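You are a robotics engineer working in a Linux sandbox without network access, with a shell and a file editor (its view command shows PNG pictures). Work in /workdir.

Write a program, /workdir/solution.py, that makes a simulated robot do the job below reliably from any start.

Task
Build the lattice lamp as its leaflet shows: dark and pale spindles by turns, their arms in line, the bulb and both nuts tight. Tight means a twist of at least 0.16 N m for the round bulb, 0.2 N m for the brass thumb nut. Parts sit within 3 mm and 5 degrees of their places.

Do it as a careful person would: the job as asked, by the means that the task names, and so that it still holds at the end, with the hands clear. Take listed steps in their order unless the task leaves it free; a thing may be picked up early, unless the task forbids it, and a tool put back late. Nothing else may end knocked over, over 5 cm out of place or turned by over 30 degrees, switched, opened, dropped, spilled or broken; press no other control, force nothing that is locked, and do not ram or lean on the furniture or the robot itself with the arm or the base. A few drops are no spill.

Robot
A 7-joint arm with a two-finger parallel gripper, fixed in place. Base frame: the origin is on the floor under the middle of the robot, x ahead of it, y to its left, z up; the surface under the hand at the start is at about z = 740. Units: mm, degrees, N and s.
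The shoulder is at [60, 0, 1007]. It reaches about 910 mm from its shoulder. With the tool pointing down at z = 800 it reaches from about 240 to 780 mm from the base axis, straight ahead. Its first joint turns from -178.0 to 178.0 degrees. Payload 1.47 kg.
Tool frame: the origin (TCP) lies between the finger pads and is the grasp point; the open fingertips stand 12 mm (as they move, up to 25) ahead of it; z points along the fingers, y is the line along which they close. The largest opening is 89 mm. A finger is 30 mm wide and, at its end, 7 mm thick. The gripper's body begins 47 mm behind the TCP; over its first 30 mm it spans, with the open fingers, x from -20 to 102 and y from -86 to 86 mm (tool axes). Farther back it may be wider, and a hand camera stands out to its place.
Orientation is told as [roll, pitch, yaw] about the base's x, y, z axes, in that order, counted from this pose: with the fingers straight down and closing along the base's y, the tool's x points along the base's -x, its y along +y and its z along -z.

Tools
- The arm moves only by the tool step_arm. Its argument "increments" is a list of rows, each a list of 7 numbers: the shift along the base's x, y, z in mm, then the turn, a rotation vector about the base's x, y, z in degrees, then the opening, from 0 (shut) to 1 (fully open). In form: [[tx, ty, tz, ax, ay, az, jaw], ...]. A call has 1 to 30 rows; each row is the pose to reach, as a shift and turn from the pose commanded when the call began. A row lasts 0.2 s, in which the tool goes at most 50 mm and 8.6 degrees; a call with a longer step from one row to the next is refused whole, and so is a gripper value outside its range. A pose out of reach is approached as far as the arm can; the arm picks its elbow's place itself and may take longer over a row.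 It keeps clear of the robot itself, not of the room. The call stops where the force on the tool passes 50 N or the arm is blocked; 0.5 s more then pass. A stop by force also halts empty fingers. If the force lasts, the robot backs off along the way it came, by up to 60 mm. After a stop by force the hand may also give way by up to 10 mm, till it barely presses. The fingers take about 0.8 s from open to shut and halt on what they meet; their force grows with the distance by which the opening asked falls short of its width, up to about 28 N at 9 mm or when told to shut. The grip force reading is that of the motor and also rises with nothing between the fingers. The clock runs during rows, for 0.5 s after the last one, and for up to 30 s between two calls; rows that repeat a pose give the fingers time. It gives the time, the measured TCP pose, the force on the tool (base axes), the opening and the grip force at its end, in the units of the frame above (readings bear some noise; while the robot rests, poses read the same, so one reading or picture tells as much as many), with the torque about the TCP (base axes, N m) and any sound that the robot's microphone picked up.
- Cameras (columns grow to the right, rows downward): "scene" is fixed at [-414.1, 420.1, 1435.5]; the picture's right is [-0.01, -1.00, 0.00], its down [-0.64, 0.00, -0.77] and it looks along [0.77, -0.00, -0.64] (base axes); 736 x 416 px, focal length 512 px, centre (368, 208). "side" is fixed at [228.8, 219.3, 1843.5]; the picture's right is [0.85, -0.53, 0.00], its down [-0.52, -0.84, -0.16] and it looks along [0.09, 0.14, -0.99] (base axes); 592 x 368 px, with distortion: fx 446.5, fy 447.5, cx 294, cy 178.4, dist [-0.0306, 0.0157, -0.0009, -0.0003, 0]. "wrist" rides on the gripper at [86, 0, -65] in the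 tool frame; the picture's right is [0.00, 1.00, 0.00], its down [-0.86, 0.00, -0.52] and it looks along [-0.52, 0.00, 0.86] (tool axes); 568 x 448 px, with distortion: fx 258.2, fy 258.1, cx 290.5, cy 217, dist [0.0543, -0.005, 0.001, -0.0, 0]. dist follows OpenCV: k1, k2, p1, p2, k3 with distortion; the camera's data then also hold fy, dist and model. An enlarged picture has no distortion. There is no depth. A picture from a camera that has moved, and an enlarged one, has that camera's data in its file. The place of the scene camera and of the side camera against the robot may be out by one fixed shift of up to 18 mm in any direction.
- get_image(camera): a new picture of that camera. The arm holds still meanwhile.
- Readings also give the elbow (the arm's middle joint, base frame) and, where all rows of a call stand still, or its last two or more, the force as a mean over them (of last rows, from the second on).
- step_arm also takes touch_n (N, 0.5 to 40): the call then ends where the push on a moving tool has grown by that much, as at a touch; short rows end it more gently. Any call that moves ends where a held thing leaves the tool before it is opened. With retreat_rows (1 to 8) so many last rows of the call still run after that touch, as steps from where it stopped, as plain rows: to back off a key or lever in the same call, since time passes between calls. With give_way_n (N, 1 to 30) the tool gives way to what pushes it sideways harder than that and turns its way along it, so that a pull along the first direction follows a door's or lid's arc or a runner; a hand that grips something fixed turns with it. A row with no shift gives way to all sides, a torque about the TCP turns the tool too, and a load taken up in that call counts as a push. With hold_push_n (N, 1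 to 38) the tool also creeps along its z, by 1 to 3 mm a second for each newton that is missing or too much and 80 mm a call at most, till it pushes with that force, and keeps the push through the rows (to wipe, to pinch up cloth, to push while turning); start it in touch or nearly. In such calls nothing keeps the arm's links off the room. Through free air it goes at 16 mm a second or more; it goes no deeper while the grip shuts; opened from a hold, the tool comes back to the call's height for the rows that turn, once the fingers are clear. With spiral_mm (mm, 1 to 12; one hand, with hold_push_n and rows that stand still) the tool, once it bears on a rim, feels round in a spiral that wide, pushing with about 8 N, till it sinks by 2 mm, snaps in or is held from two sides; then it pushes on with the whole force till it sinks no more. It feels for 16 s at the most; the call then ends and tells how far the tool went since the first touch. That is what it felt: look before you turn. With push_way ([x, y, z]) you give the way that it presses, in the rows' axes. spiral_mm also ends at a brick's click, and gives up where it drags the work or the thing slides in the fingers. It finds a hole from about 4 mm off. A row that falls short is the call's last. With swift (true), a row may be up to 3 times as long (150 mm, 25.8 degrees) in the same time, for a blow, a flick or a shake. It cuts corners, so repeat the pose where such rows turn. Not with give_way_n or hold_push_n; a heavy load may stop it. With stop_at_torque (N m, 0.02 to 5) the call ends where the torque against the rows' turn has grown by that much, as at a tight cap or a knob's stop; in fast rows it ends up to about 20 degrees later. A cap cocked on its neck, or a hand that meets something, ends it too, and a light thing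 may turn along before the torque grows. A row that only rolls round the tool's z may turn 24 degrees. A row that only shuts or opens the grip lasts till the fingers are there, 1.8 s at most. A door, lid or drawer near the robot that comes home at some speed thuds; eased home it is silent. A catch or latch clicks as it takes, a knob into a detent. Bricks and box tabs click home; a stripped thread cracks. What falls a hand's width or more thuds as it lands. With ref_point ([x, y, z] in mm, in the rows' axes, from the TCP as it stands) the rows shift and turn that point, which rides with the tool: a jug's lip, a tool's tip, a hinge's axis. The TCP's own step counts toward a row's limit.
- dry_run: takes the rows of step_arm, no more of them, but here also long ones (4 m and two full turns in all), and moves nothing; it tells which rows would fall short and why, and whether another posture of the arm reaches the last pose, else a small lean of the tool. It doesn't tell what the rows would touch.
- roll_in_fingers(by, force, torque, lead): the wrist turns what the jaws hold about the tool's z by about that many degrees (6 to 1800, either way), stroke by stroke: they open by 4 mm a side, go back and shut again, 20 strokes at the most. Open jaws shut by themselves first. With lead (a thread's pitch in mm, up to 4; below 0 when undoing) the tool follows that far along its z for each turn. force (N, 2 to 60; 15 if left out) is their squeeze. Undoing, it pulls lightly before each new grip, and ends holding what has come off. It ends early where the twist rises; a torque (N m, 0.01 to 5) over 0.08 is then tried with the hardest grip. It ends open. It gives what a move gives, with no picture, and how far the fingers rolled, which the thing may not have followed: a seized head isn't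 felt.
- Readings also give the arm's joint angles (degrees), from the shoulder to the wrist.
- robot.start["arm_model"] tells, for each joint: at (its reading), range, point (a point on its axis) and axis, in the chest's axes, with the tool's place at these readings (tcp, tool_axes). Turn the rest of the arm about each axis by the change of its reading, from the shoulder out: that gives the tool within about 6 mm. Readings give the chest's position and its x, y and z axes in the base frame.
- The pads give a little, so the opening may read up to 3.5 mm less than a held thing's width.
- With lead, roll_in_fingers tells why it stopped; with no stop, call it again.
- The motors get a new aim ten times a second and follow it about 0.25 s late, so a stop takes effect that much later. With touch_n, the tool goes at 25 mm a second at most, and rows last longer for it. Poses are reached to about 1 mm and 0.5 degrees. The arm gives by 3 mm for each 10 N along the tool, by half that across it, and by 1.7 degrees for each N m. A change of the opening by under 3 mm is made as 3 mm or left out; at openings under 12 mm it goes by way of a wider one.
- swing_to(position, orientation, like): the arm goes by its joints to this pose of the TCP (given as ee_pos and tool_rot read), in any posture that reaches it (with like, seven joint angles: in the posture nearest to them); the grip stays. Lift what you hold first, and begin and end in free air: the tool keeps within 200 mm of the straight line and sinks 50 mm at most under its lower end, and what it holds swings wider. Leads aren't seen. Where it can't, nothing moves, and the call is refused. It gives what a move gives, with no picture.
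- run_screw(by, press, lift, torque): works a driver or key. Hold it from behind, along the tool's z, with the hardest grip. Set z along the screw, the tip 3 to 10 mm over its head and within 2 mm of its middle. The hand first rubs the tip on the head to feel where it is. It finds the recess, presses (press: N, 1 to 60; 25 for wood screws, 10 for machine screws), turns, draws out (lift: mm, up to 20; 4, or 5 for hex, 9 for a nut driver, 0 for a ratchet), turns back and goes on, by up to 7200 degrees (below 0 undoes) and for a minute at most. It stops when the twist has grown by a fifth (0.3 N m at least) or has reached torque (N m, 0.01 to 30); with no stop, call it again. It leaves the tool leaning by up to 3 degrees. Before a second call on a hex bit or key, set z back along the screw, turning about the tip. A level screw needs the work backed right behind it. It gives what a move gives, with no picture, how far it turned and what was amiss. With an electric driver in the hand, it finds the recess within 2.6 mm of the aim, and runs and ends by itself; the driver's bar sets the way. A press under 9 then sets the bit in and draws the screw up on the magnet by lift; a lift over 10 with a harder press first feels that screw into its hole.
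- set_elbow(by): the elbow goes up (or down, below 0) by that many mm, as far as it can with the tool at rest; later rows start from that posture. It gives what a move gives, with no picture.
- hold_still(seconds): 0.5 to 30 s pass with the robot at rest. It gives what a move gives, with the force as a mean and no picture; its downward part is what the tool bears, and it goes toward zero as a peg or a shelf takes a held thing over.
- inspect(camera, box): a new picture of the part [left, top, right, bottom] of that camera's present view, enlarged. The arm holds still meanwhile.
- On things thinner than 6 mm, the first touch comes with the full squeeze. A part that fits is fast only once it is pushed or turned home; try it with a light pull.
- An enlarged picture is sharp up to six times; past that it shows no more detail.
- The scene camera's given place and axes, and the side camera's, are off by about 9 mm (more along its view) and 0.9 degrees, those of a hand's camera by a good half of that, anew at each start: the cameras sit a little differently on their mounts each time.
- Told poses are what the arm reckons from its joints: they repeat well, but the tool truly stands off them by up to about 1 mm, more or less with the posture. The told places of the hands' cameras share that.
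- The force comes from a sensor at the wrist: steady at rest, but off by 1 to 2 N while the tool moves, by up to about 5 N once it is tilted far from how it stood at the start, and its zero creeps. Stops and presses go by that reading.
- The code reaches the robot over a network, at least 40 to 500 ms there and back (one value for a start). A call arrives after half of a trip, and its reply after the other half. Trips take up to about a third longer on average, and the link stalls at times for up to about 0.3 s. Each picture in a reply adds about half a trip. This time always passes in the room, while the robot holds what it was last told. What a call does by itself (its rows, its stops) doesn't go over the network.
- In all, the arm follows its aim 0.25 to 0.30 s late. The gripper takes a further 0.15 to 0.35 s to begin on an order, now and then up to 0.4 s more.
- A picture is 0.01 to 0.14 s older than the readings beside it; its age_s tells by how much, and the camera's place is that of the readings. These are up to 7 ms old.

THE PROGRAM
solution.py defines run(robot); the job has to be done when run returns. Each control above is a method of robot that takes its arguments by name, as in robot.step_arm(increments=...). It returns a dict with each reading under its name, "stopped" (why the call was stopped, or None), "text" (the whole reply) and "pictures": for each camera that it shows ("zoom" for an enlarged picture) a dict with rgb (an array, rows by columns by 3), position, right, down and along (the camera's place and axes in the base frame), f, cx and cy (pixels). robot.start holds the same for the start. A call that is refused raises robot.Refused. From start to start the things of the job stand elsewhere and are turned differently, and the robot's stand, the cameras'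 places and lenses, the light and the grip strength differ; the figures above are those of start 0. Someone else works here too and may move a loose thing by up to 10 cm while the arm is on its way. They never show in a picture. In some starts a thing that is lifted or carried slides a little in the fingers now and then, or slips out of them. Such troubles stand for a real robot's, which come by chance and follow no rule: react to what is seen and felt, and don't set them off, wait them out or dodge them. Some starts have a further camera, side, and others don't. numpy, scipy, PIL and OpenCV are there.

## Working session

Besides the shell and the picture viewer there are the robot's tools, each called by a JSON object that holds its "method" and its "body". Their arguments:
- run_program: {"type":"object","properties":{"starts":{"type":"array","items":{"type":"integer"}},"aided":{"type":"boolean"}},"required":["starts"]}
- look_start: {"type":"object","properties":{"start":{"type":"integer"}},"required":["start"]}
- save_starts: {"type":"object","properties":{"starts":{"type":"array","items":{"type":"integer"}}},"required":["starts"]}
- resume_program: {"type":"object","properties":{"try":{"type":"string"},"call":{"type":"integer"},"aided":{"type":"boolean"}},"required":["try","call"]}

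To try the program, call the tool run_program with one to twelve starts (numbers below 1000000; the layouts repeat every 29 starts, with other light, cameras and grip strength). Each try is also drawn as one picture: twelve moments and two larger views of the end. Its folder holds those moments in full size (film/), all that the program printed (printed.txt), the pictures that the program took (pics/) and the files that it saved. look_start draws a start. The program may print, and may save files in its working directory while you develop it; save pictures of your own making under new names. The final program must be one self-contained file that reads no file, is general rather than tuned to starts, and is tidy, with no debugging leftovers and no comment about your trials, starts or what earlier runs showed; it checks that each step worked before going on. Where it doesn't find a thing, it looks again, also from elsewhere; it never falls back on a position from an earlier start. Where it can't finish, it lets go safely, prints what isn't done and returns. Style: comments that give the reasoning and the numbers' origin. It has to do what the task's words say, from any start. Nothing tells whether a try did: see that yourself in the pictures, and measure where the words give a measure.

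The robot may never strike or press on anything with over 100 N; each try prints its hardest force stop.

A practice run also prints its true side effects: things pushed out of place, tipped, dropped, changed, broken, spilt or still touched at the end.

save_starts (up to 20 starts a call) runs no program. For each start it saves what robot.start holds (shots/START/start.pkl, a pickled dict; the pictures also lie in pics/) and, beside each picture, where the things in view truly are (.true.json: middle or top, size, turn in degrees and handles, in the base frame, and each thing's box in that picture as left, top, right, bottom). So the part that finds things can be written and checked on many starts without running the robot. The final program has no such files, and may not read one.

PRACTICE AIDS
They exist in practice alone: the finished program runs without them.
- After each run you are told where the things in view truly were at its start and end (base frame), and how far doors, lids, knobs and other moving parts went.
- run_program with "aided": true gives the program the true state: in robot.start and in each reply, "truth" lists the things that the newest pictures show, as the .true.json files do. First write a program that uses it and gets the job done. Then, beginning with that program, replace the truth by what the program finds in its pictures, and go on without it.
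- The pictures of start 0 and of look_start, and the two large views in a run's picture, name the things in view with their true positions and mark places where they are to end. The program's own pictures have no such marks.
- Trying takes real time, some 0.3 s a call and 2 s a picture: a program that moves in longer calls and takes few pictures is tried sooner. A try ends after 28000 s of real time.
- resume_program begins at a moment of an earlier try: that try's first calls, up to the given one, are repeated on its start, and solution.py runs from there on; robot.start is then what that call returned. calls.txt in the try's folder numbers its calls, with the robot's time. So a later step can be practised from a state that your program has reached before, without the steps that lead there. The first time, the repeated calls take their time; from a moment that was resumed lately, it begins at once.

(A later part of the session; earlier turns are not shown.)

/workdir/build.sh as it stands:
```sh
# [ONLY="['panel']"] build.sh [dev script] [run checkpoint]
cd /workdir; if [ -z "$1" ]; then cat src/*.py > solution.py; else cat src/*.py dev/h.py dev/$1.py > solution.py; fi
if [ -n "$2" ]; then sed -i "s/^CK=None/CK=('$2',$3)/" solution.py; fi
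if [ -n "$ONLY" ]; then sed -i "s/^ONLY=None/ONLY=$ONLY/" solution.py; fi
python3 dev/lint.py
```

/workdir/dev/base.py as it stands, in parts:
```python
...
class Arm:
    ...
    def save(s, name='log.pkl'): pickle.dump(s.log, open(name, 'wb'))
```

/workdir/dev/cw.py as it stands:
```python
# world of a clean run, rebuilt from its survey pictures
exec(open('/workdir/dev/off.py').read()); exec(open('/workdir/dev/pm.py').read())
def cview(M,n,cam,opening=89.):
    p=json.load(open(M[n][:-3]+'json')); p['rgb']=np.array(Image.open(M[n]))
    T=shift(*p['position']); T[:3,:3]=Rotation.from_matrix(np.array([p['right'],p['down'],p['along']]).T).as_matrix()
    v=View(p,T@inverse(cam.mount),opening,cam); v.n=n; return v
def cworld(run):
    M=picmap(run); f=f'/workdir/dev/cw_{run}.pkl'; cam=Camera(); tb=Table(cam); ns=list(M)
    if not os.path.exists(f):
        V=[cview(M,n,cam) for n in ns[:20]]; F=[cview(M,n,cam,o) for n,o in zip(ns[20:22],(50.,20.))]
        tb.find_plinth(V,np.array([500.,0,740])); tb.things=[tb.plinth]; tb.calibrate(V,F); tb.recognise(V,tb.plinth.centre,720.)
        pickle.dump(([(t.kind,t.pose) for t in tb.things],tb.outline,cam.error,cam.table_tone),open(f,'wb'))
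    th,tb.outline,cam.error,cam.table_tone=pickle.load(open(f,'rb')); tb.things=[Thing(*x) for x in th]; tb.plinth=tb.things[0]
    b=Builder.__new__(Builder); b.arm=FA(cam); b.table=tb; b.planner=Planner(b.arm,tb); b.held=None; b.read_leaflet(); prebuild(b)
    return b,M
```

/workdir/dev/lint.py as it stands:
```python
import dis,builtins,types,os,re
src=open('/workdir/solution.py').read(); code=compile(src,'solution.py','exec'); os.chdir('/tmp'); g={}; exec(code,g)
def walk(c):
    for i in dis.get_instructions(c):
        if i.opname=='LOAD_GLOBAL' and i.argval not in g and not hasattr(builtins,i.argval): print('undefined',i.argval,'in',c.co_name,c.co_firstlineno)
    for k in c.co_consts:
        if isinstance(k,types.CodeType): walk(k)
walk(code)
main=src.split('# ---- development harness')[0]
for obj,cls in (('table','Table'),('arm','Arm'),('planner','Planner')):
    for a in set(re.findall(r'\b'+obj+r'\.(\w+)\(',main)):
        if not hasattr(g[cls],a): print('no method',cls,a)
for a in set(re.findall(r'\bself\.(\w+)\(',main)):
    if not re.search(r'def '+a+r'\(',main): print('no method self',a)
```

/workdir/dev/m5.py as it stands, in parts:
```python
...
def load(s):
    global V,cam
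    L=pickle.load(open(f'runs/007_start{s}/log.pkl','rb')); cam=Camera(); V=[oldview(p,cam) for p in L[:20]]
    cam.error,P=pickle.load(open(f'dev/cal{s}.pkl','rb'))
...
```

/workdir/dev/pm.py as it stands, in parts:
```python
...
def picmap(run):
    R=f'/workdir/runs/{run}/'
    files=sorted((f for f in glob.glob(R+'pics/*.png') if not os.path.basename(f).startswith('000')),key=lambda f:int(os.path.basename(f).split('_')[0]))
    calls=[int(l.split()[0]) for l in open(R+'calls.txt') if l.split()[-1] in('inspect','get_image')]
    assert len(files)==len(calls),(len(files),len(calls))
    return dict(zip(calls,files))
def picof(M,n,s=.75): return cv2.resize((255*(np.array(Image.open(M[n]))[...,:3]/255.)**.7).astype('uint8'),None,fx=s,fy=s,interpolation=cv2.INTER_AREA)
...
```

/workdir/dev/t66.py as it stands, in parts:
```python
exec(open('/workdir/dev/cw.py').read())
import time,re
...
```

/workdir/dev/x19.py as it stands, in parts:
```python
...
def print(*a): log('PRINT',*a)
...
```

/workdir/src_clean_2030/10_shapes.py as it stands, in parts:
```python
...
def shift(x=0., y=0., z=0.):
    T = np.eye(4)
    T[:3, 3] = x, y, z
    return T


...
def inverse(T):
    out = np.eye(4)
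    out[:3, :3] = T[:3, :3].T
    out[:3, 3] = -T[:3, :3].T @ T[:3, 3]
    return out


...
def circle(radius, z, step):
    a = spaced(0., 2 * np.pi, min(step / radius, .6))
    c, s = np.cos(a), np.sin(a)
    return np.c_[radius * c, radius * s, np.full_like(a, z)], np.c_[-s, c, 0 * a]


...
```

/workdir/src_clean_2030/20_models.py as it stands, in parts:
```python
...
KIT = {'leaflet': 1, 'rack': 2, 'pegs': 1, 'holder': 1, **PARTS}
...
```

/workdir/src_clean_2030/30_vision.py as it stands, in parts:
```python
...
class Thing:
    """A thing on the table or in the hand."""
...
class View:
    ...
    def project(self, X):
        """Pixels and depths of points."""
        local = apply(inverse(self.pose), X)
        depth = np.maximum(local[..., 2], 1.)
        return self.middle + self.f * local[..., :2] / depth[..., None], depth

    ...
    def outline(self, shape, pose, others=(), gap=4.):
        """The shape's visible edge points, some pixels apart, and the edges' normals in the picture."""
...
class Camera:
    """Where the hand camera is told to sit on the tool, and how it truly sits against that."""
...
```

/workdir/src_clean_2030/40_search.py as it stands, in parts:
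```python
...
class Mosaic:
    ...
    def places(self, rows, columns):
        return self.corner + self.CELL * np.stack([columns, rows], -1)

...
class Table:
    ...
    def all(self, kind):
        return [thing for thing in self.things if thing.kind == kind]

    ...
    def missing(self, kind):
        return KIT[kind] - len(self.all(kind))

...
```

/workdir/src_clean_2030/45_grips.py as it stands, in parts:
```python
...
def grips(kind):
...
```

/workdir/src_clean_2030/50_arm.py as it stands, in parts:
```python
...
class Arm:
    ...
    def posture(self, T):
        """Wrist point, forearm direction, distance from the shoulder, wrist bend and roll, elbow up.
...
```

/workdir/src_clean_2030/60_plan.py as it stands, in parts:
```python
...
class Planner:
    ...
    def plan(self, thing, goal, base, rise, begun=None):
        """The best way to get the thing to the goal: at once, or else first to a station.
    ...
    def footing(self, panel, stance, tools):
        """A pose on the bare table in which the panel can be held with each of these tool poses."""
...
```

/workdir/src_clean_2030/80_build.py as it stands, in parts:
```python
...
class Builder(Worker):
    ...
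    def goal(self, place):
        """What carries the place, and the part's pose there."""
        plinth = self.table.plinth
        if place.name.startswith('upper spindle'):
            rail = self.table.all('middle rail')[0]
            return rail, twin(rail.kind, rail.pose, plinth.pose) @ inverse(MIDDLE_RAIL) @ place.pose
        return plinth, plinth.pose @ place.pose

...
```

{"method": "run_program", "body": {"starts": [117,118,119,120,121]}}

```text
start 117: the program ran to its end; ended at 2195 s after 946 calls; force stops 0; side effects: none; picture: runs/050_start117/film.png
truly, at the start (base frame, mm): weighted lamp plinth middle [446.0, 311.0, 845.0], turned 57.0 degrees; dark spindle middle [161.0, 766.0, 780.0], turned -4.0 degrees; dark spindle middle [224.0, 646.0, 791.0], turned -45.0 degrees; dark spindle middle [258.0, 612.0, 791.0], turned -45.0 degrees; dark spindle middle [356.0, 605.0, 780.0], turned -82.0 degrees; dark spindle middle [326.0, 544.0, 791.0], turned -45.0 degrees; pale spindle middle [484.0, 150.0, 780.0], turned -77.0 degrees; pale spindle middle [520.0, 119.0, 780.0], turned -139.0 degrees; pale spindle middle [608.0, 113.0, 791.0], turned -45.0 degrees; pale spindle middle [642.0, 79.0, 791.0], turned -45.0 degrees; pale spindle middle [725.0, -11.0, 780.0], turned 87.0 degrees; bored post middle [299.0, 689.0, 771.0], turned -124.0 degrees; bored post middle [115.0, 527.0, 771.0], turned -176.0 degrees; bored post middle [114.0, 664.0, 771.0], turned -149.0 degrees; bored post middle [68.0, 594.0, 771.0], turned -170.0 degrees; middle rail middle [128.0, 353.0, 750.0], turned -40.0 degrees
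truly, at the end (base frame, mm): weighted lamp plinth middle [445.0, 311.0, 845.0], turned 57.0 degrees; dark spindle middle [461.0, 258.0, 895.0], turned 56.0 degrees; dark spindle middle [481.0, 288.0, 813.0], turned -123.0 degrees; dark spindle middle [441.0, 228.0, 813.0], turned 57.0 degrees; dark spindle middle [501.0, 318.0, 895.0], turned -123.0 degrees; dark spindle middle [520.0, 348.0, 813.0], turned -123.0 degrees; pale spindle middle [481.0, 288.0, 895.0], turned 57.0 degrees; pale spindle middle [441.0, 228.0, 895.0], turned -123.0 degrees; pale spindle middle [520.0, 348.0, 895.0], turned -123.0 degrees; pale spindle middle [461.0, 258.0, 813.0], turned -124.0 degrees; pale spindle middle [501.0, 318.0, 813.0], turned -123.0 degrees; bored post middle [537.0, 374.0, 895.0], turned -123.0 degrees; bored post middle [425.0, 202.0, 813.0], turned 171.0 degrees; bored post middle [425.0, 202.0, 895.0], turned -159.0 degrees; bored post middle [538.0, 374.0, 813.0], turned 172.0 degrees; middle rail middle [481.0, 288.0, 854.0], turned 57.0 degrees
top rail: the part sits askew in the hand
setting a part aside: the part sits askew in the hand
the lamp is built

start 118: the program ran to its end; ended at 1908 s after 840 calls; force stops 0; side effects: none; picture: runs/050_start118/film.png
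truly, at the start (base frame, mm): weighted lamp plinth middle [496.0, -54.0, 845.0], turned 0.0 degrees; dark spindle middle [438.0, 397.0, 780.0], turned -164.0 degrees; dark spindle middle [549.0, 336.0, 791.0], turned -79.0 degrees; dark spindle middle [558.0, 289.0, 791.0], turned -79.0 degrees; dark spindle middle [567.0, 242.0, 791.0], turned -79.0 degrees; dark spindle middle [576.0, 195.0, 791.0], turned -79.0 degrees; pale spindle middle [415.0, -189.0, 780.0], turned -147.0 degrees; pale spindle middle [477.0, -301.0, 791.0], turned -98.0 degrees; pale spindle middle [471.0, -349.0, 791.0], turned -98.0 degrees; pale spindle middle [464.0, -396.0, 791.0], turned -98.0 degrees; pale spindle middle [370.0, -495.0, 780.0], turned 82.0 degrees; bored post middle [275.0, 147.0, 771.0], turned -111.0 degrees; bored post middle [643.0, 97.0, 771.0], turned 136.0 degrees; bored post middle [406.0, 269.0, 771.0], turned 18.0 degrees; bored post middle [670.0, 332.0, 771.0], turned 90.0 degrees; middle rail middle [321.0, 244.0, 750.0], turned -90.0 degrees
truly, at the end (base frame, mm): weighted lamp plinth middle [496.0, -54.0, 845.0], turned 0.0 degrees; dark spindle middle [532.0, -97.0, 895.0], turned -180.0 degrees; dark spindle middle [568.0, -96.0, 813.0], turned 0.0 degrees; dark spindle middle [424.0, -97.0, 813.0], turned -179.0 degrees; dark spindle middle [496.0, -97.0, 813.0], turned -180.0 degrees; dark spindle middle [460.0, -97.0, 895.0], turned 1.0 degrees; pale spindle middle [460.0, -97.0, 813.0], turned -179.0 degrees; pale spindle middle [532.0, -96.0, 813.0], turned 0.0 degrees; pale spindle middle [568.0, -96.0, 895.0], turned -180.0 degrees; pale spindle middle [496.0, -97.0, 895.0], turned -180.0 degrees; pale spindle middle [424.0, -97.0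, 895.0], turned 1.0 degrees; bored post middle [600.0, -96.0, 813.0], turned -20.0 degrees; bored post middle [393.0, -97.0, 895.0], turned 138.0 degrees; bored post middle [394.0, -97.0, 813.0], turned 18.0 degrees; bored post middle [599.0, -96.0, 895.0], turned 89.0 degrees; middle rail middle [496.0, -97.0, 854.0], turned 0.0 degrees
the lamp is built

start 119: the program ran to its end; ended at 1808 s after 851 calls; force stops 0; side effects: none; picture: runs/050_start119/film.png
truly, at the start (base frame, mm): weighted lamp plinth middle [525.0, -58.0, 845.0], turned -82.0 degrees; dark spindle middle [531.0, 421.0, 780.0], turned 66.0 degrees; dark spindle middle [558.0, 290.0, 791.0], turned -90.0 degrees; dark spindle middle [558.0, 242.0, 791.0], turned -90.0 degrees; dark spindle middle [559.0, 194.0, 791.0], turned -90.0 degrees; dark spindle middle [631.0, 165.0, 780.0], turned 91.0 degrees; pale spindle middle [467.0, -277.0, 791.0], turned -90.0 degrees; pale spindle middle [467.0, -325.0, 791.0], turned -90.0 degrees; pale spindle middle [467.0, -373.0, 791.0], turned -90.0 degrees; pale spindle middle [466.0, -421.0, 791.0], turned -90.0 degrees; pale spindle middle [395.0, -502.0, 780.0], turned -94.0 degrees; bored post middle [625.0, 262.0, 771.0], turned 23.0 degrees; bored post middle [263.0, 55.0, 771.0], turned 110.0 degrees; bored post middle [670.0, 278.0, 771.0], turned -47.0 degrees; bored post middle [268.0, 158.0, 771.0], turned -123.0 degrees; middle rail middle [359.0, 220.0, 750.0], turned -81.0 degrees
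truly, at the end (base frame, mm): weighted lamp plinth middle [522.0, -58.0, 845.0], turned -81.0 degrees; dark spindle middle [474.0, -29.0, 895.0], turned 98.0 degrees; dark spindle middle [491.0, -135.0, 813.0], turned -81.0 degrees; dark spindle middle [469.0, 7.0, 813.0], turned 98.0 degrees; dark spindle middle [485.0, -100.0, 895.0], turned -81.0 degrees; dark spindle middle [480.0, -64.0, 813.0], turned 98.0 degrees; pale spindle middle [491.0, -135.0, 895.0], turned -81.0 degrees; pale spindle middle [469.0, 7.0, 895.0], turned -81.0 degrees; pale spindle middle [474.0, -29.0, 813.0], turned 99.0 degrees; pale spindle middle [486.0, -100.0, 813.0], turned 99.0 degrees; pale spindle middle [480.0, -64.0, 895.0], turned -81.0 degrees; bored post middle [464.0, 38.0, 895.0], turned 17.0 degrees; bored post middle [496.0, -166.0, 813.0], turned 119.0 degrees; bored post middle [496.0, -166.0, 895.0], turned -53.0 degrees; bored post middle [463.0, 38.0, 813.0], turned -115.0 degrees; middle rail middle [480.0, -64.0, 854.0], turned -81.0 degrees
the lamp is built

start 120: the program ran to its end; ended at 2131 s after 849 calls; force stops 0; side effects: none; picture: runs/050_start120/film.png
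truly, at the start (base frame, mm): weighted lamp plinth middle [511.0, 197.0, 845.0], turned -43.0 degrees; dark spindle middle [351.0, 648.0, 780.0], turned 167.0 degrees; dark spindle middle [331.0, 527.0, 791.0], turned -44.0 degrees; dark spindle middle [390.0, 577.0, 780.0], turned -111.0 degrees; dark spindle middle [400.0, 461.0, 791.0], turned -44.0 degrees; dark spindle middle [513.0, 440.0, 780.0], turned 1.0 degrees; pale spindle middle [665.0, 77.0, 791.0], turned -43.0 degrees; pale spindle middle [638.0, -28.0, 780.0], turned 155.0 degrees; pale spindle middle [734.0, 11.0, 791.0], turned -43.0 degrees; pale spindle middle [769.0, -22.0, 791.0], turned -43.0 degrees; pale spindle middle [787.0, -149.0, 780.0], turned -170.0 degrees; bored post middle [134.0, 520.0, 771.0], turned 63.0 degrees; bored post middle [460.0, 505.0, 771.0], turned 4.0 degrees; bored post middle [269.0, 646.0, 771.0], turned -31.0 degrees; bored post middle [258.0, 502.0, 751.0], turned 129.0 degrees; middle rail middle [142.0, 379.0, 750.0], turned 150.0 degrees
truly, at the end (base frame, mm): weighted lamp plinth middle [511.0, 198.0, 845.0], turned -43.0 degrees; dark spindle middle [456.0, 192.0, 895.0], turned 137.0 degrees; dark spindle middle [535.0, 117.0, 813.0], turned -43.0 degrees; dark spindle middle [509.0, 142.0, 895.0], turned -43.0 degrees; dark spindle middle [430.0, 216.0, 813.0], turned 137.0 degrees; dark spindle middle [482.0, 167.0, 813.0], turned -43.0 degrees; pale spindle middle [456.0, 191.0, 813.0], turned 137.0 degrees; pale spindle middle [535.0, 118.0, 895.0], turned 137.0 degrees; pale spindle middle [509.0, 142.0, 813.0], turned 137.0 degrees; pale spindle middle [430.0, 216.0, 895.0], turned 137.0 degrees; pale spindle middle [482.0, 167.0,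 895.0], turned 137.0 degrees; bored post middle [407.0, 237.0, 813.0], turned 19.0 degrees; bored post middle [407.0, 237.0, 895.0], turned 5.0 degrees; bored post middle [558.0, 96.0, 813.0], turned -135.0 degrees; bored post middle [557.0, 96.0, 895.0], turned 53.0 degrees; middle rail middle [482.0, 167.0, 854.0], turned 137.0 degrees
upper right post: the part is not where it was
the lamp is built

start 121: the program ran to its end; ended at 3583 s after 1517 calls; force stops 0; side effects: none; picture: runs/050_start121/film.png
truly, at the start (base frame, mm): weighted lamp plinth middle [543.0, 321.0, 845.0], turned -37.0 degrees; dark spindle middle [272.0, 739.0, 780.0], turned 109.0 degrees; dark spindle middle [326.0, 614.0, 791.0], turned -50.0 degrees; dark spindle middle [425.0, 655.0, 780.0], turned 122.0 degrees; dark spindle middle [388.0, 541.0, 791.0], turned -50.0 degrees; dark spindle middle [419.0, 505.0, 791.0], turned -50.0 degrees; pale spindle middle [656.0, 158.0, 791.0], turned -48.0 degrees; pale spindle middle [645.0, 65.0, 780.0], turned -37.0 degrees; pale spindle middle [720.0, 87.0, 791.0], turned -48.0 degrees; pale spindle middle [752.0, 51.0, 791.0], turned -48.0 degrees; pale spindle middle [846.0, -37.0, 780.0], turned 79.0 degrees; bored post middle [134.0, 543.0, 771.0], turned 46.0 degrees; bored post middle [172.0, 650.0, 771.0], turned 40.0 degrees; bored post middle [597.0, 458.0, 771.0], turned 18.0 degrees; bored post middle [150.0, 372.0, 771.0], turned -45.0 degrees; middle rail middle [206.0, 405.0, 750.0], turned -53.0 degrees
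truly, at the end (base frame, mm): weighted lamp plinth middle [543.0, 321.0, 845.0], turned -37.0 degrees; dark spindle middle [546.0, 266.0, 895.0], turned -37.0 degrees; dark spindle middle [517.0, 287.0, 813.0], turned -37.0 degrees; dark spindle middle [488.0, 309.0, 895.0], turned 144.0 degrees; dark spindle middle [460.0, 331.0, 813.0], turned 143.0 degrees; dark spindle middle [574.0, 244.0, 813.0], turned 143.0 degrees; pale spindle middle [574.0, 244.0, 895.0], turned -37.0 degrees; pale spindle middle [546.0, 266.0, 813.0], turned 142.0 degrees; pale spindle middle [488.0, 310.0, 813.0], turned 143.0 degrees; pale spindle middle [460.0, 331.0, 895.0], turned 142.0 degrees; pale spindle middle [517.0, 288.0, 895.0], turned -37.0 degrees; bored post middle [435.0, 350.0, 895.0], turned 35.0 degrees; bored post middle [599.0, 225.0, 813.0], turned 19.0 degrees; bored post middle [599.0, 225.0, 895.0], turned 12.0 degrees; bored post middle [435.0, 350.0, 813.0], turned -86.0 degrees; middle rail middle [517.0, 288.0, 854.0], turned -37.0 degrees
panel: the part does not go home
setting a part aside: the part does not go in
panel: the part does not go home
setting a part aside: the place is not where it was
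panel: no grip has room
panel: no grip has room
panel: no grip has room
panel: no grip has room
panel: no grip has room
panel: no grip has room
panel: no grip has room
panel: no grip has room
not done: panel
```

View /workdir/runs/050_start121/film.png

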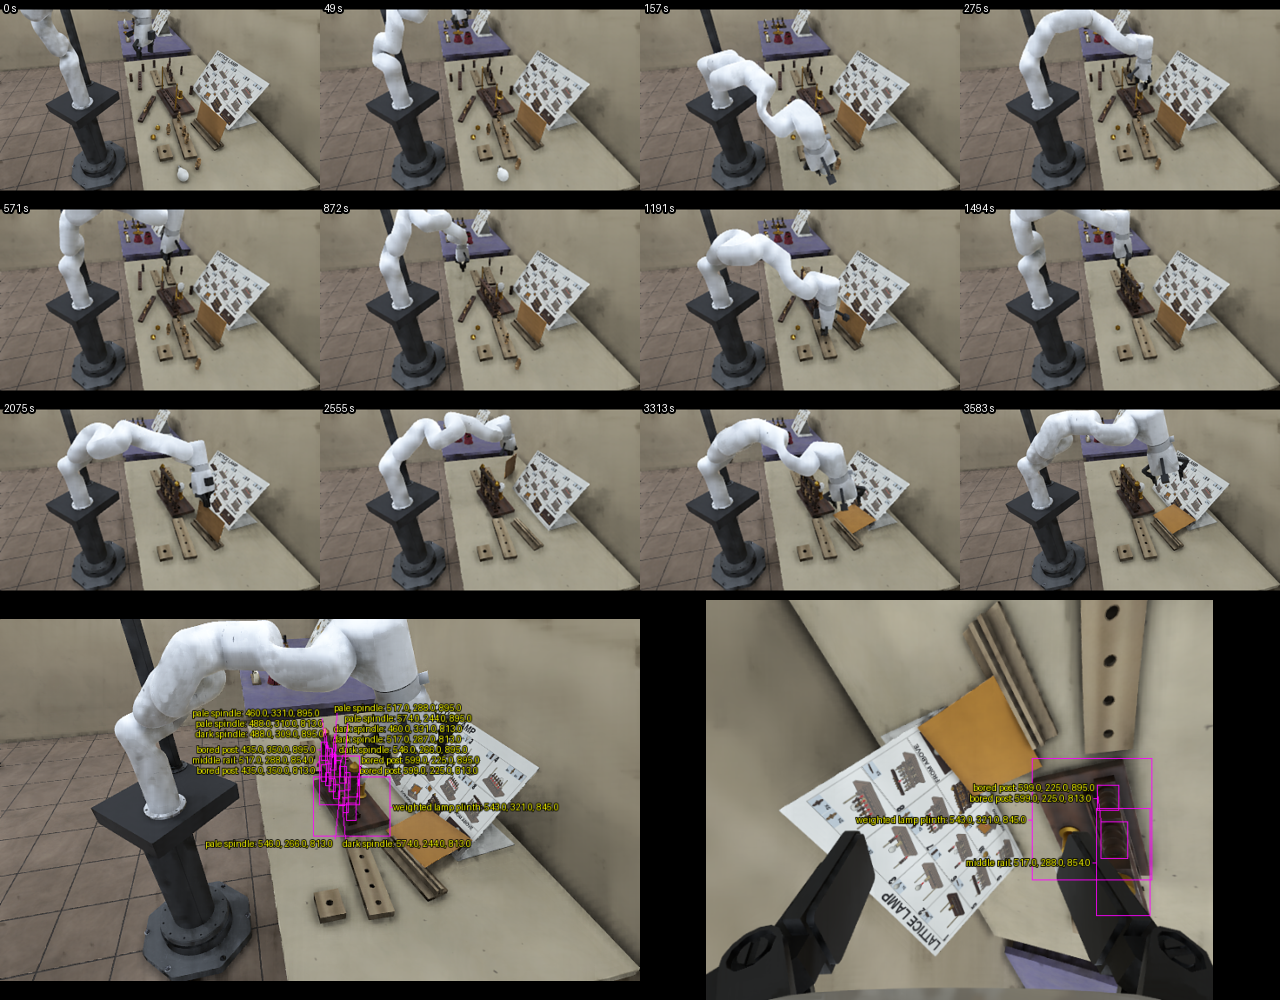

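```bash
cd /workdir; ls runs/050_start121; wc -l runs/050_start121/calls.txt; sed -n '740,900p' runs/050_start121/calls.txt | cut -c1-200; cat dev/pm.py
```

```text
calls.txt
film
film.png
pics
printed.txt
solution.py
1517 runs/050_start121/calls.txt
740 1858.7 s roll_in_fingers
741 1872.2 s roll_in_fingers
742 1874.0 s step_arm
743 1875.8 s step_arm
744 1877.4 s step_arm
745 1878.8 s step_arm
746 1880.8 s step_arm
747 1885.8 s step_arm
748 1887.2 s hold_still
749 1887.7 s inspect
750 1890.7 s step_arm
751 1892.2 s hold_still
752 1892.6 s inspect
753 1898.1 s step_arm
754 1901.4 s step_arm
755 1902.9 s hold_still
756 1903.3 s inspect
757 1906.7 s step_arm
758 1908.1 s hold_still
759 1908.5 s inspect
760 1915.7 s step_arm
761 1917.0 s step_arm
762 1920.5 s step_arm
763 1922.0 s set_elbow
764 1923.4 s hold_still
765 1923.9 s inspect
766 1927.9 s step_arm
767 1929.4 s hold_still
768 1929.8 s inspect
769 1935.0 s step_arm
770 1939.4 s step_arm
771 1940.8 s hold_still
772 1941.3 s inspect
773 1945.5 s step_arm
774 1947.0 s hold_still
775 1947.4 s inspect
776 1965.9 s step_arm
777 1967.1 s step_arm
778 1970.0 s step_arm
779 1971.5 s hold_still
780 1971.9 s inspect
781 1976.6 s step_arm
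782 1978.2 s set_elbow
783 1979.7 s hold_still
784 1980.1 s inspect
785 1985.6 s step_arm
786 1989.4 s step_arm
787 1990.9 s hold_still
788 1991.3 s inspect
789 1995.3 s step_arm
790 2000.5 s step_arm
791 2004.1 s step_arm
792 2005.3 s step_arm
793 2006.7 s hold_still
794 2007.1 s inspect
795 2008.9 s step_arm
796 2011.9 s step_arm
797 2013.3 s hold_still
798 2013.8 s inspect
799 2015.9 s step_arm
800 2017.3 s hold_still
801 2019.2 s step_arm
802 2020.9 s step_arm
803 2022.4 s step_arm
804 2028.8 s step_arm
805 2030.4 s step_arm
806 2031.6 s step_arm
807 2033.4 s step_arm
808 2035.5 s step_arm
809 2037.7 s step_arm
810 2043.5 s step_arm
811 2046.1 s step_arm
812 2047.6 s hold_still
813 2048.1 s inspect
814 2049.7 s step_arm
815 2051.4 s step_arm
816 2053.7 s step_arm
817 2055.0 s step_arm
818 2057.0 s step_arm
819 2058.4 s step_arm
820 2060.4 s step_arm
821 2061.6 s step_arm
822 2063.0 s step_arm
823 2065.0 s step_arm
824 2066.4 s step_arm
825 2068.4 s step_arm
826 2069.9 s step_arm
827 2071.9 s step_arm
828 2073.3 s step_arm
829 2075.3 s step_arm
830 2076.7 s step_arm
831 2078.7 s step_arm
832 2080.1 s step_arm
833 2082.1 s step_arm
834 2083.3 s step_arm
835 2084.7 s step_arm
836 2086.7 s step_arm
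837 2088.2 s step_arm
838 2090.2 s step_arm
839 2091.6 s step_arm
840 2093.7 s step_arm
841 2095.0 s step_arm
842 2097.0 s step_arm
843 2098.4 s step_arm
844 2100.5 s step_arm
845 2101.9 s step_arm
846 2103.8 s step_arm
847 2105.2 s step_arm
848 2107.3 s step_arm
849 2108.7 s step_arm
850 2110.7 s step_arm
851 2111.9 s step_arm
852 2113.3 s step_arm
853 2115.3 s step_arm
854 2117.6 s step_arm
855 2118.9 s step_arm
856 2120.3 s hold_still
857 2120.7 s inspect
858 2122.3 s step_arm
859 2124.1 s step_arm
860 2126.3 s step_arm
861 2127.7 s step_arm
862 2129.9 s step_arm
863 2131.3 s step_arm
864 2133.6 s step_arm
865 2134.9 s step_arm
866 2137.2 s step_arm
867 2138.6 s step_arm
868 2140.8 s step_arm
869 2142.2 s step_arm
870 2144.2 s step_arm
871 2145.6 s step_arm
872 2147.6 s step_arm
873 2149.0 s step_arm
874 2151.0 s step_arm
875 2152.4 s step_arm
876 2154.7 s step_arm
877 2156.1 s step_arm
878 2158.1 s step_arm
879 2159.5 s step_arm
880 2161.7 s step_arm
881 2163.1 s step_arm
882 2165.1 s step_arm
883 2166.5 s step_arm
884 2168.7 s step_arm
885 2170.2 s step_arm
886 2172.2 s step_arm
887 2173.6 s step_arm
888 2175.6 s step_arm
889 2177.0 s step_arm
890 2179.0 s step_arm
891 2180.4 s step_arm
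892 2182.4 s step_arm
893 2183.8 s step_arm
894 2185.8 s step_arm
895 2187.9 s step_arm
896 2189.4 s step_arm
897 2195.5 s step_arm
898 2199.6 s step_arm
899 2201.6 s step_arm
900 2204.8 s step_arm
# pictures of a clean run by call number
def picmap(run):
    R=f'/workdir/runs/{run}/'
    files=sorted((f for f in glob.glob(R+'pics/*.png') if not os.path.basename(f).startswith('000')),key=lambda f:int(os.path.basename(f).split('_')[0]))
    calls=[int(l.split()[0]) for l in open(R+'calls.txt') if l.split()[-1] in('inspect','get_image')]
    assert len(files)==len(calls),(len(files),len(calls))
    return dict(zip(calls,files))
def picof(M,n,s=.75): return cv2.resize((255*(np.array(Image.open(M[n]))[...,:3]/255.)**.7).astype('uint8'),None,fx=s,fy=s,interpolation=cv2.INTER_AREA)
import os
```

```bash
cd /workdir && cat > /tmp/m.py <<'EOF'
exec(open('/workdir/dev/cw.py').read())
M=picmap('050_start121'); ns=[n for n in M if n>=776][:24]; print(ns)
cam=Camera()
ims=[]
for n in ns[:12]:
    im=picof(M,n,.7).copy(); cv2.putText(im,str(n),(5,20),0,.7,(255,0,0),2); ims.append(cv2.resize(im,(398,314)))
    v=cview(M,n,cam); 
    p=json.load(open(M[n][:-3]+'json')); T=shift(*p['position']); T[:3,:3]=Rotation.from_matrix(np.array([p['right'],p['down'],p['along']]).T).as_matrix(); T=T@inverse(cam.mount)
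    print(n,T[:3,3].round(),Rotation.from_matrix(T[:3,:3]).as_euler('xyz',degrees=True).round())
Image.fromarray(np.vstack([np.hstack(ims[k:k+4]) for k in (0,4,8)])).save('v/m.png')
EOF
python3 /tmp/m.py; ls runs/050_start121/film; cat runs/050_start121/printed.txt; head -c 600 $(ls runs/050_start121/pics/*.json | tail -1)
```

```text
[780, 784, 788, 794, 798, 813, 857, 911, 914, 919, 923, 926, 931, 935, 939, 942, 948, 952, 956, 959, 964, 967, 971, 974]
780 [ 751.  280. 1030.] [150. -10.  56.]
784 [ 684.  211. 1021.] [-180.   14.  165.]
788 [ 761.   48. 1018.] [-159.    9.  -79.]
794 [776. 202. 961.] [-176.   30.  150.]
798 [777. 203. 901.] [-176.   30.  150.]
813 [776. 200. 943.] [-179.   30.  148.]
857 [771. 197. 943.] [180.  30. 148.]
911 [-15. 583. 971.] [-180.    4.  180.]
914 [ 35. 499. 971.] [-180.    4. -120.]
919 [135. 499. 971.] [180.   4. -60.]
923 [183. 585. 971.] [-180.    4.    0.]
926 [171. 644. 969.] [-163.   -0.   70.]
00_0s.png
01_49s.png
02_157s.png
03_275s.png
04_571s.png
05_872s.png
06_1191s.png
07_1494s.png
08_2075s.png
09_2555s.png
10_3313s.png
11_3583s.png
panel: the part does not go home
setting a part aside: the part does not go in
panel: the part does not go home
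setting a part aside: the place is not where it was
panel: no grip has room
panel: no grip has room
panel: no grip has room
panel: no grip has room
panel: no grip has room
panel: no grip has room
panel: no grip has room
panel: no grip has room
not done: panel
{"position": [242.9, 677.6, 1097.3], "right": [0.942, -0.1728, 0.2879], "down": [-0.301, -0.8147, 0.4956], "along": [0.1489, -0.5534, -0.8195], "f": 670.8, "cx": 283.9, "cy": 235.0, "age_s": 0.037}
```

View /workdir/v/m.png

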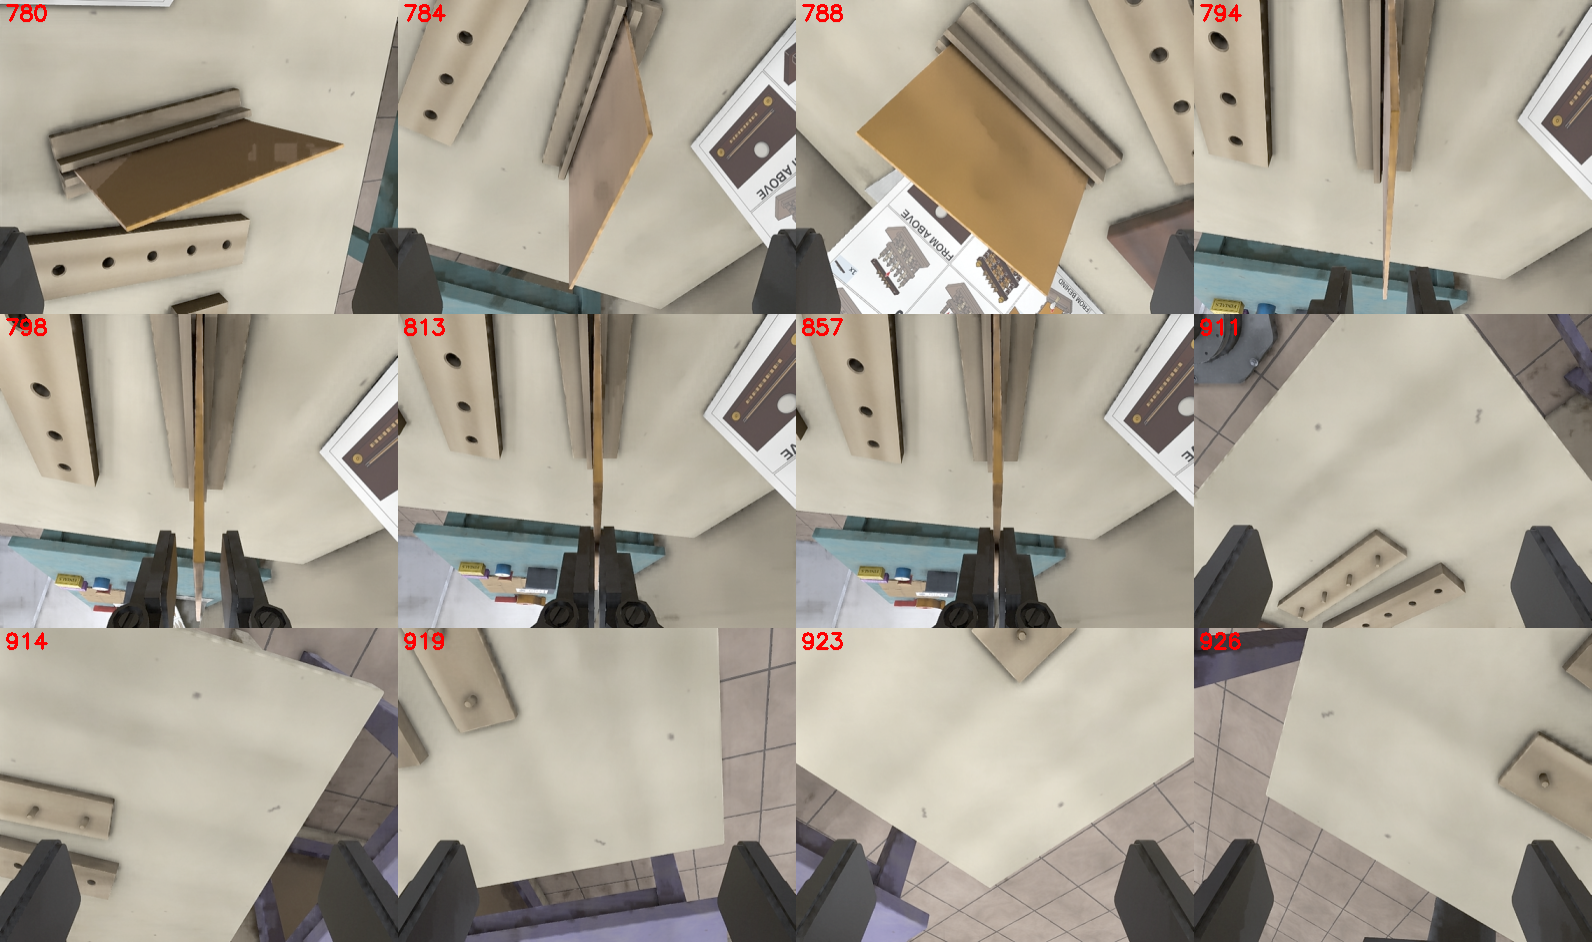

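```bash
cd /workdir && cat > /tmp/m.py <<'EOF'
exec(open('/workdir/dev/cw.py').read())
M=picmap('050_start121'); ns=[n for n in M if n>=926]; 
cam=Camera()
ims=[]
sel=[n for n in ns if n<1200]; print(sel)
for n in sel:
    p=json.load(open(M[n][:-3]+'json')); T=shift(*p['position']); T[:3,:3]=Rotation.from_matrix(np.array([p['right'],p['down'],p['along']]).T).as_matrix(); T=T@inverse(cam.mount)
    print(n,T[:3,3].round(),Rotation.from_matrix(T[:3,:3]).as_euler('xyz',degrees=True).round(),end=' | ')
    im=picof(M,n,.7).copy(); cv2.putText(im,str(n),(5,30),0,1.,(255,0,0),2); ims.append(cv2.resize(im,(200,158)))
ims=ims[:64]+[ims[0]*0]*(-len(ims[:64])%8)
Image.fromarray(np.vstack([np.hstack(ims[k:k+8]) for k in range(0,len(ims),8)])).save('v/m.png')
EOF
python3 /tmp/m.py; cat dev/x6.py; ONLY="['panel']" bash build.sh x6
```

```text
[926, 931, 935, 939, 942, 948, 952, 956, 959, 964, 967, 971, 974, 979, 982, 985, 988, 991, 994, 997, 1000, 1003, 1007, 1010, 1013, 1016, 1019, 1022, 1025, 1028, 1031, 1034, 1037, 1043, 1047, 1051, 1055, 1060, 1064, 1067, 1071, 1075, 1096, 1111, 1115, 1118, 1123, 1126, 1133, 1137, 1142, 1145, 1150, 1154, 1158, 1162, 1167, 1171, 1175, 1179, 1184, 1187, 1190, 1193, 1196, 1199]
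926 [171. 644. 969.] [-163.   -0.   70.] | 931 [ 246.  590. 1035.] [163.   0.  80.] | 935 [ 193.  493. 1038.] [-180.    4. -180.] | 939 [ 319.  399. 1039.] [180.   4. -75.] | 942 [ 392.  495. 1038.] [180.   4.  -0.] | 948 [ 165.  663. 1034.] [163.   0. 125.] | 952 [ 169.  603. 1038.] [-180.    4. -165.] | 956 [ 292.  533. 1037.] [180.   4. -75.] | 959 [ 361.  584. 1035.] [-163.    0.   11.] | 964 [  94.  644. 1035.] [163.  -0.  94.] | 967 [  64.  563. 1038.] [ 180.    4. -180.] | 971 [ 199.  435. 1018.] [-180.   14.  -75.] | 974 [ 262.  565. 1038.] [-180.    4.    0.] | 979 [ 425. -163. 1080.] [-180.  -15.   66.] | 982 [ 453.  -71. 1080.] [-180.  -15.   79.] | 985 [ 460.   27. 1080.] [-180.  -15.   93.] | 988 [ 441.  122. 1080.] [180. -15. 107.] | 991 [ 400.  211. 1080.] [180. -15. 121.] | 994 [ 339.  287. 1080.] [-180.  -15.  135.] | 997 [ 262.  346. 1080.] [-180.  -15.  149.] | 1000 [ 172.  385. 1080.] [180. -15. 163.] | 1003 [  77.  400. 1080.] [-180.  -15.  178.] | 1007 [ -56.  580. 1080.] [180. -15.  12.] | 1010 [  57.  591. 1080.] [-180.  -15.    0.] | 1013 [ 169.  581. 1080.] [-180.  -15.  -10.] | 1016 [ 278.  549. 1080.] [180. -15. -21.] | 1019 [ 379.  498. 1080.] [-180.  -15.  -33.] | 1022 [ 467.  429. 1080.] [-180.  -15.  -44.] | 1025 [ 541.  343. 1080.] [-180.  -15.  -55.] | 1028 [ 597.  245. 1080.] [180. -15. -66.] | 1031 [ 635.  138. 1080.] [180. -15. -76.] | 1034 [ 650.   25. 1080.] [180. -15. -87.] | 1037 [ 644.  -88. 1080.] [180. -15. -99.] | 1043 [ 517.  386. 1064.] [180.   4.  90.] | 1047 [ 419.  286. 1064.] [180.   4. 180.] | 1051 [ 519.  189. 1065.] [-180.    4.  -90.] | 1055 [ 613.  243. 1062.] [-163.    0.   10.] | 1060 [ 342.  677. 1009.] [159.   9. 154.] | 1064 [ 426.  569. 1010.] [-159.    9.  -79.] | 1067 [ 533.  568. 1010.] [-159.    9.  -34.]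 | 1071 [479. 650. 949.] [180.  30. -92.] | 1075 [479. 650. 889.] [180.  30. -92.] | 1096 [481. 652. 943.] [180.  30. -92.] | 1111 [ 20. 654. 968.] [163.   0.  95.] | 1115 [ -9. 574. 971.] [-180.    4.  180.] | 1118 [ 42. 489. 972.] [-180.    4. -120.] | 1123 [141. 490. 972.] [-180.    4.  -60.] | 1126 [190. 576. 971.] [180.   4.  -0.] | 1133 [ 211.  607. 1027.] [-180.    4.  165.] | 1137 [ 214.  486. 1006.] [ 180.   14. -135.] | 1142 [ 334.  486. 1027.] [-180.    4.  -75.] | 1145 [ 394.  533. 1026.] [-180.    4.  -30.] | 1150 [ 122.  651. 1033.] [163.   0.  95.] | 1154 [  93.  570. 1036.] [180.   4. 180.] | 1158 [ 218.  476. 1036.] [-180.    4.  -75.] | 1162 [ 291.  572. 1036.] [-180.    4.   -0.] | 1167 [ 145.  683. 1005.] [163.   0. 125.] | 1171 [ 150.  622. 1008.] [-180.    4. -165.] | 1175 [ 272.  553. 1008.] [180.   4. -75.] | 1179 [ 349.  629. 1005.] [-163.    0.   25.] | 1184 [ 391. -225. 1080.] [-180.  -15.   55.] | 1187 [ 435. -138. 1080.] [-180.  -15.   69.] | 1190 [ 458.  -43. 1080.] [-180.  -15.   83.] | 1193 [ 457.   54. 1080.] [-180.  -15.   97.] | 1196 [ 432.  149. 1080.] [-180.  -15.  112.] | 1199 [ 385.  234. 1080.] [-180.  -15.  125.] | CK=None
ONLY=None
def run(robot):
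    w=begin(robot,CK)
    try:
        if not CK: w.survey()
        w.read_leaflet()
        if ONLY: w.places=[p for p in w.places if any(k in p.name for k in ONLY)]
        w.build(); checkpoint(w,'end'); w.empty_hand()
    except Exception as e:
        log('FAIL',repr(e),[f'{f.name}:{f.lineno}' for f in traceback.extract_tb(e.__traceback__) if f.name!='new']); checkpoint(w,'fail')
        side(w,w.arm.pose[:3,3],70)
    print('undone',[p.name for p in w.undone()])
    side(w,w.table.plinth.centre,140)
```

View /workdir/v/m.png

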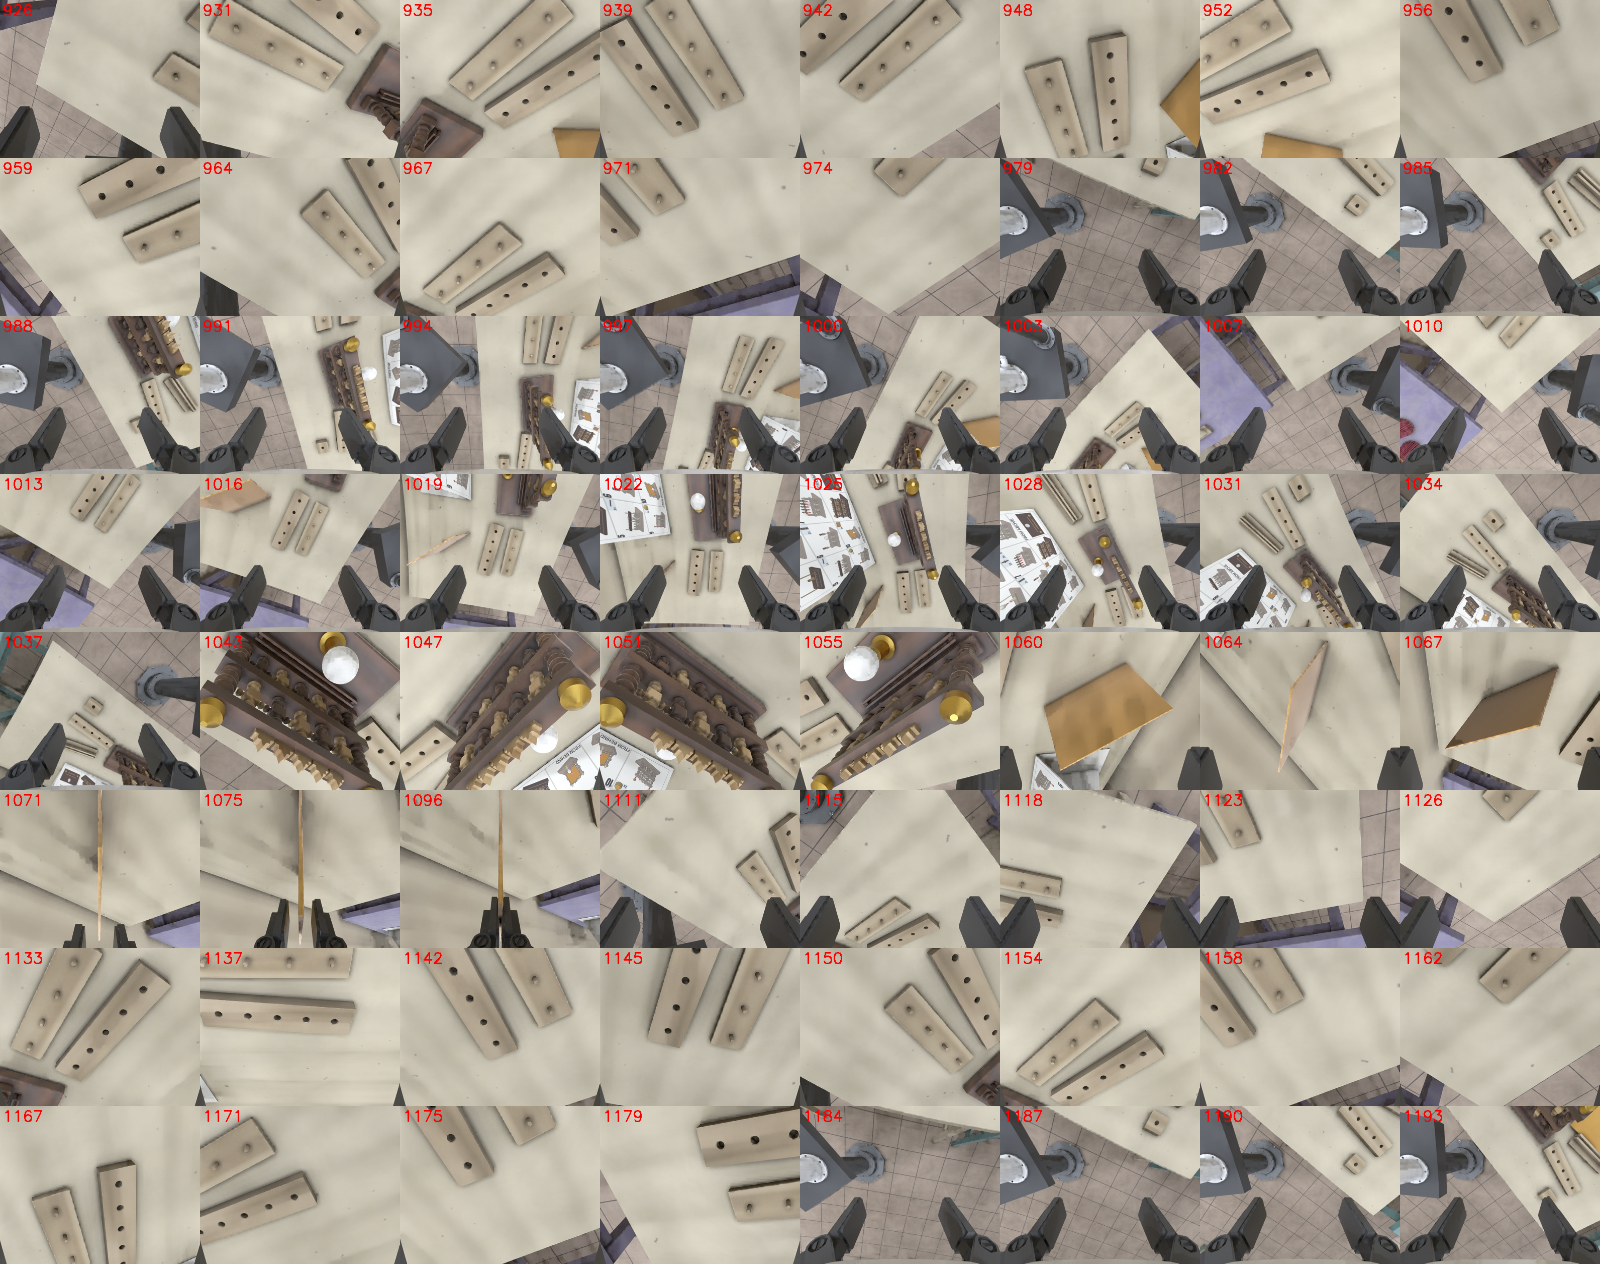

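```bash
cd /workdir && cat > /tmp/m.py <<'EOF'
exec(open('/workdir/dev/cw.py').read())
def show(T): return np.r_[T[:3,3].round(1), Rotation.from_matrix(T[:3,:3]).as_euler('xyz',degrees=True).round(1)].tolist()
b,M=cworld('050_start121'); tb=b.table
for t in tb.things:
    if not t.place: print(t.kind,show(t.pose))
print(tb.outline.round(), {k:tb.missing(k) for k in KIT})
p=tb.all('panel')[0]; pl=b.places[-1]; plan=b.plan(pl,[p]); print(plan.cost,plan.grip.point,plan.grip.tilt,show(plan.source@plan.grip.tool),show(plan.goal),show(plan.goal@plan.grip.tool))
P=b.planner.footing(p,np.eye(4),(plan.grip.tool,grips('panel')[0].tool)); print(show(P),show(P@plan.grip.tool),b.arm.posture(P@plan.grip.tool))
print([n for n in M if n<130])
ims=[]
for n in (911,914,919,923,926,1111):
    v=cview(M,n,tb.camera); im=(255*(v.rgb/255.)**.7).astype('uint8').copy()
    for t in tb.things+[Thing('panel',P)]:
        X,_=v.outline(t.shape,t.pose,[])
        for u in v.project(X)[0]: cv2.circle(im,(int(round(u[0])),int(round(u[1]))),1,(0,255,255),-1)
    ims.append(cv2.resize(im,(520,410)))
Image.fromarray(np.vstack([np.hstack(ims[k:k+3]) for k in (0,3)])).save('v/m.png')
EOF
python3 /tmp/m.py
```

```text
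plinth [543.5, 322.0, 740.4, -0.0, -0.0, -37.3]
pegs [290.2, 503.0, 739.8, 0.0, -0.0, 135.0]
rack [720.4, 87.2, 740.0, 0.0, -0.0, 131.8]
rack [357.2, 578.5, 740.0, -0.0, -0.0, 130.3]
leaflet [742.4, 391.1, 740.3, -0.0, 0.0, -39.2]
holder [689.8, -45.4, 740.1, 0.0, -0.0, 135.1]
panel [815.1, 175.5, 755.5, 0.3, 0.4, 147.8]
stand [815.1, 175.5, 740.0, 0.0, 0.0, 147.8]
[[-115.  594.]
 [ 802. -330.]
 [1298.  163.]
 [ 381. 1086.]] {'leaflet': 0, 'rack': 0, 'pegs': 0, 'holder': 0, 'top rail': 0, 'middle rail': 0, 'panel': 0, 'bulb': 0, 'nut': 0, 'post': 0, 'dark spindle': 0, 'pale spindle': 0}
5.624610346858978 (40, 0, 138) 30 [775.2, 201.6, 904.8, -179.7, 30.4, 148.0] [130.0, 595.0, 740.0, 0.0, 0.0, -150.0] [89.5, 571.6, 889.7, 180.0, 30.0, -150.0]
[130.0, 595.0, 740.0, 0.0, 0.0, -165.0] [84.8, 582.9, 889.7, -180.0, 30.0, -165.0] (array([   0.16,  483.91, 1112.87]), array([-0.1 ,  0.8 , -0.59]), np.float64(498.9733284077062), np.float64(48.9810490400062), np.float64(-75.86077248778314))
[5, 8, 11, 14, 17, 20, 23, 26, 29, 33, 36, 39, 42, 45, 48, 51, 54, 57, 60, 63, 66, 69, 75, 79, 89, 102, 106, 115]
```

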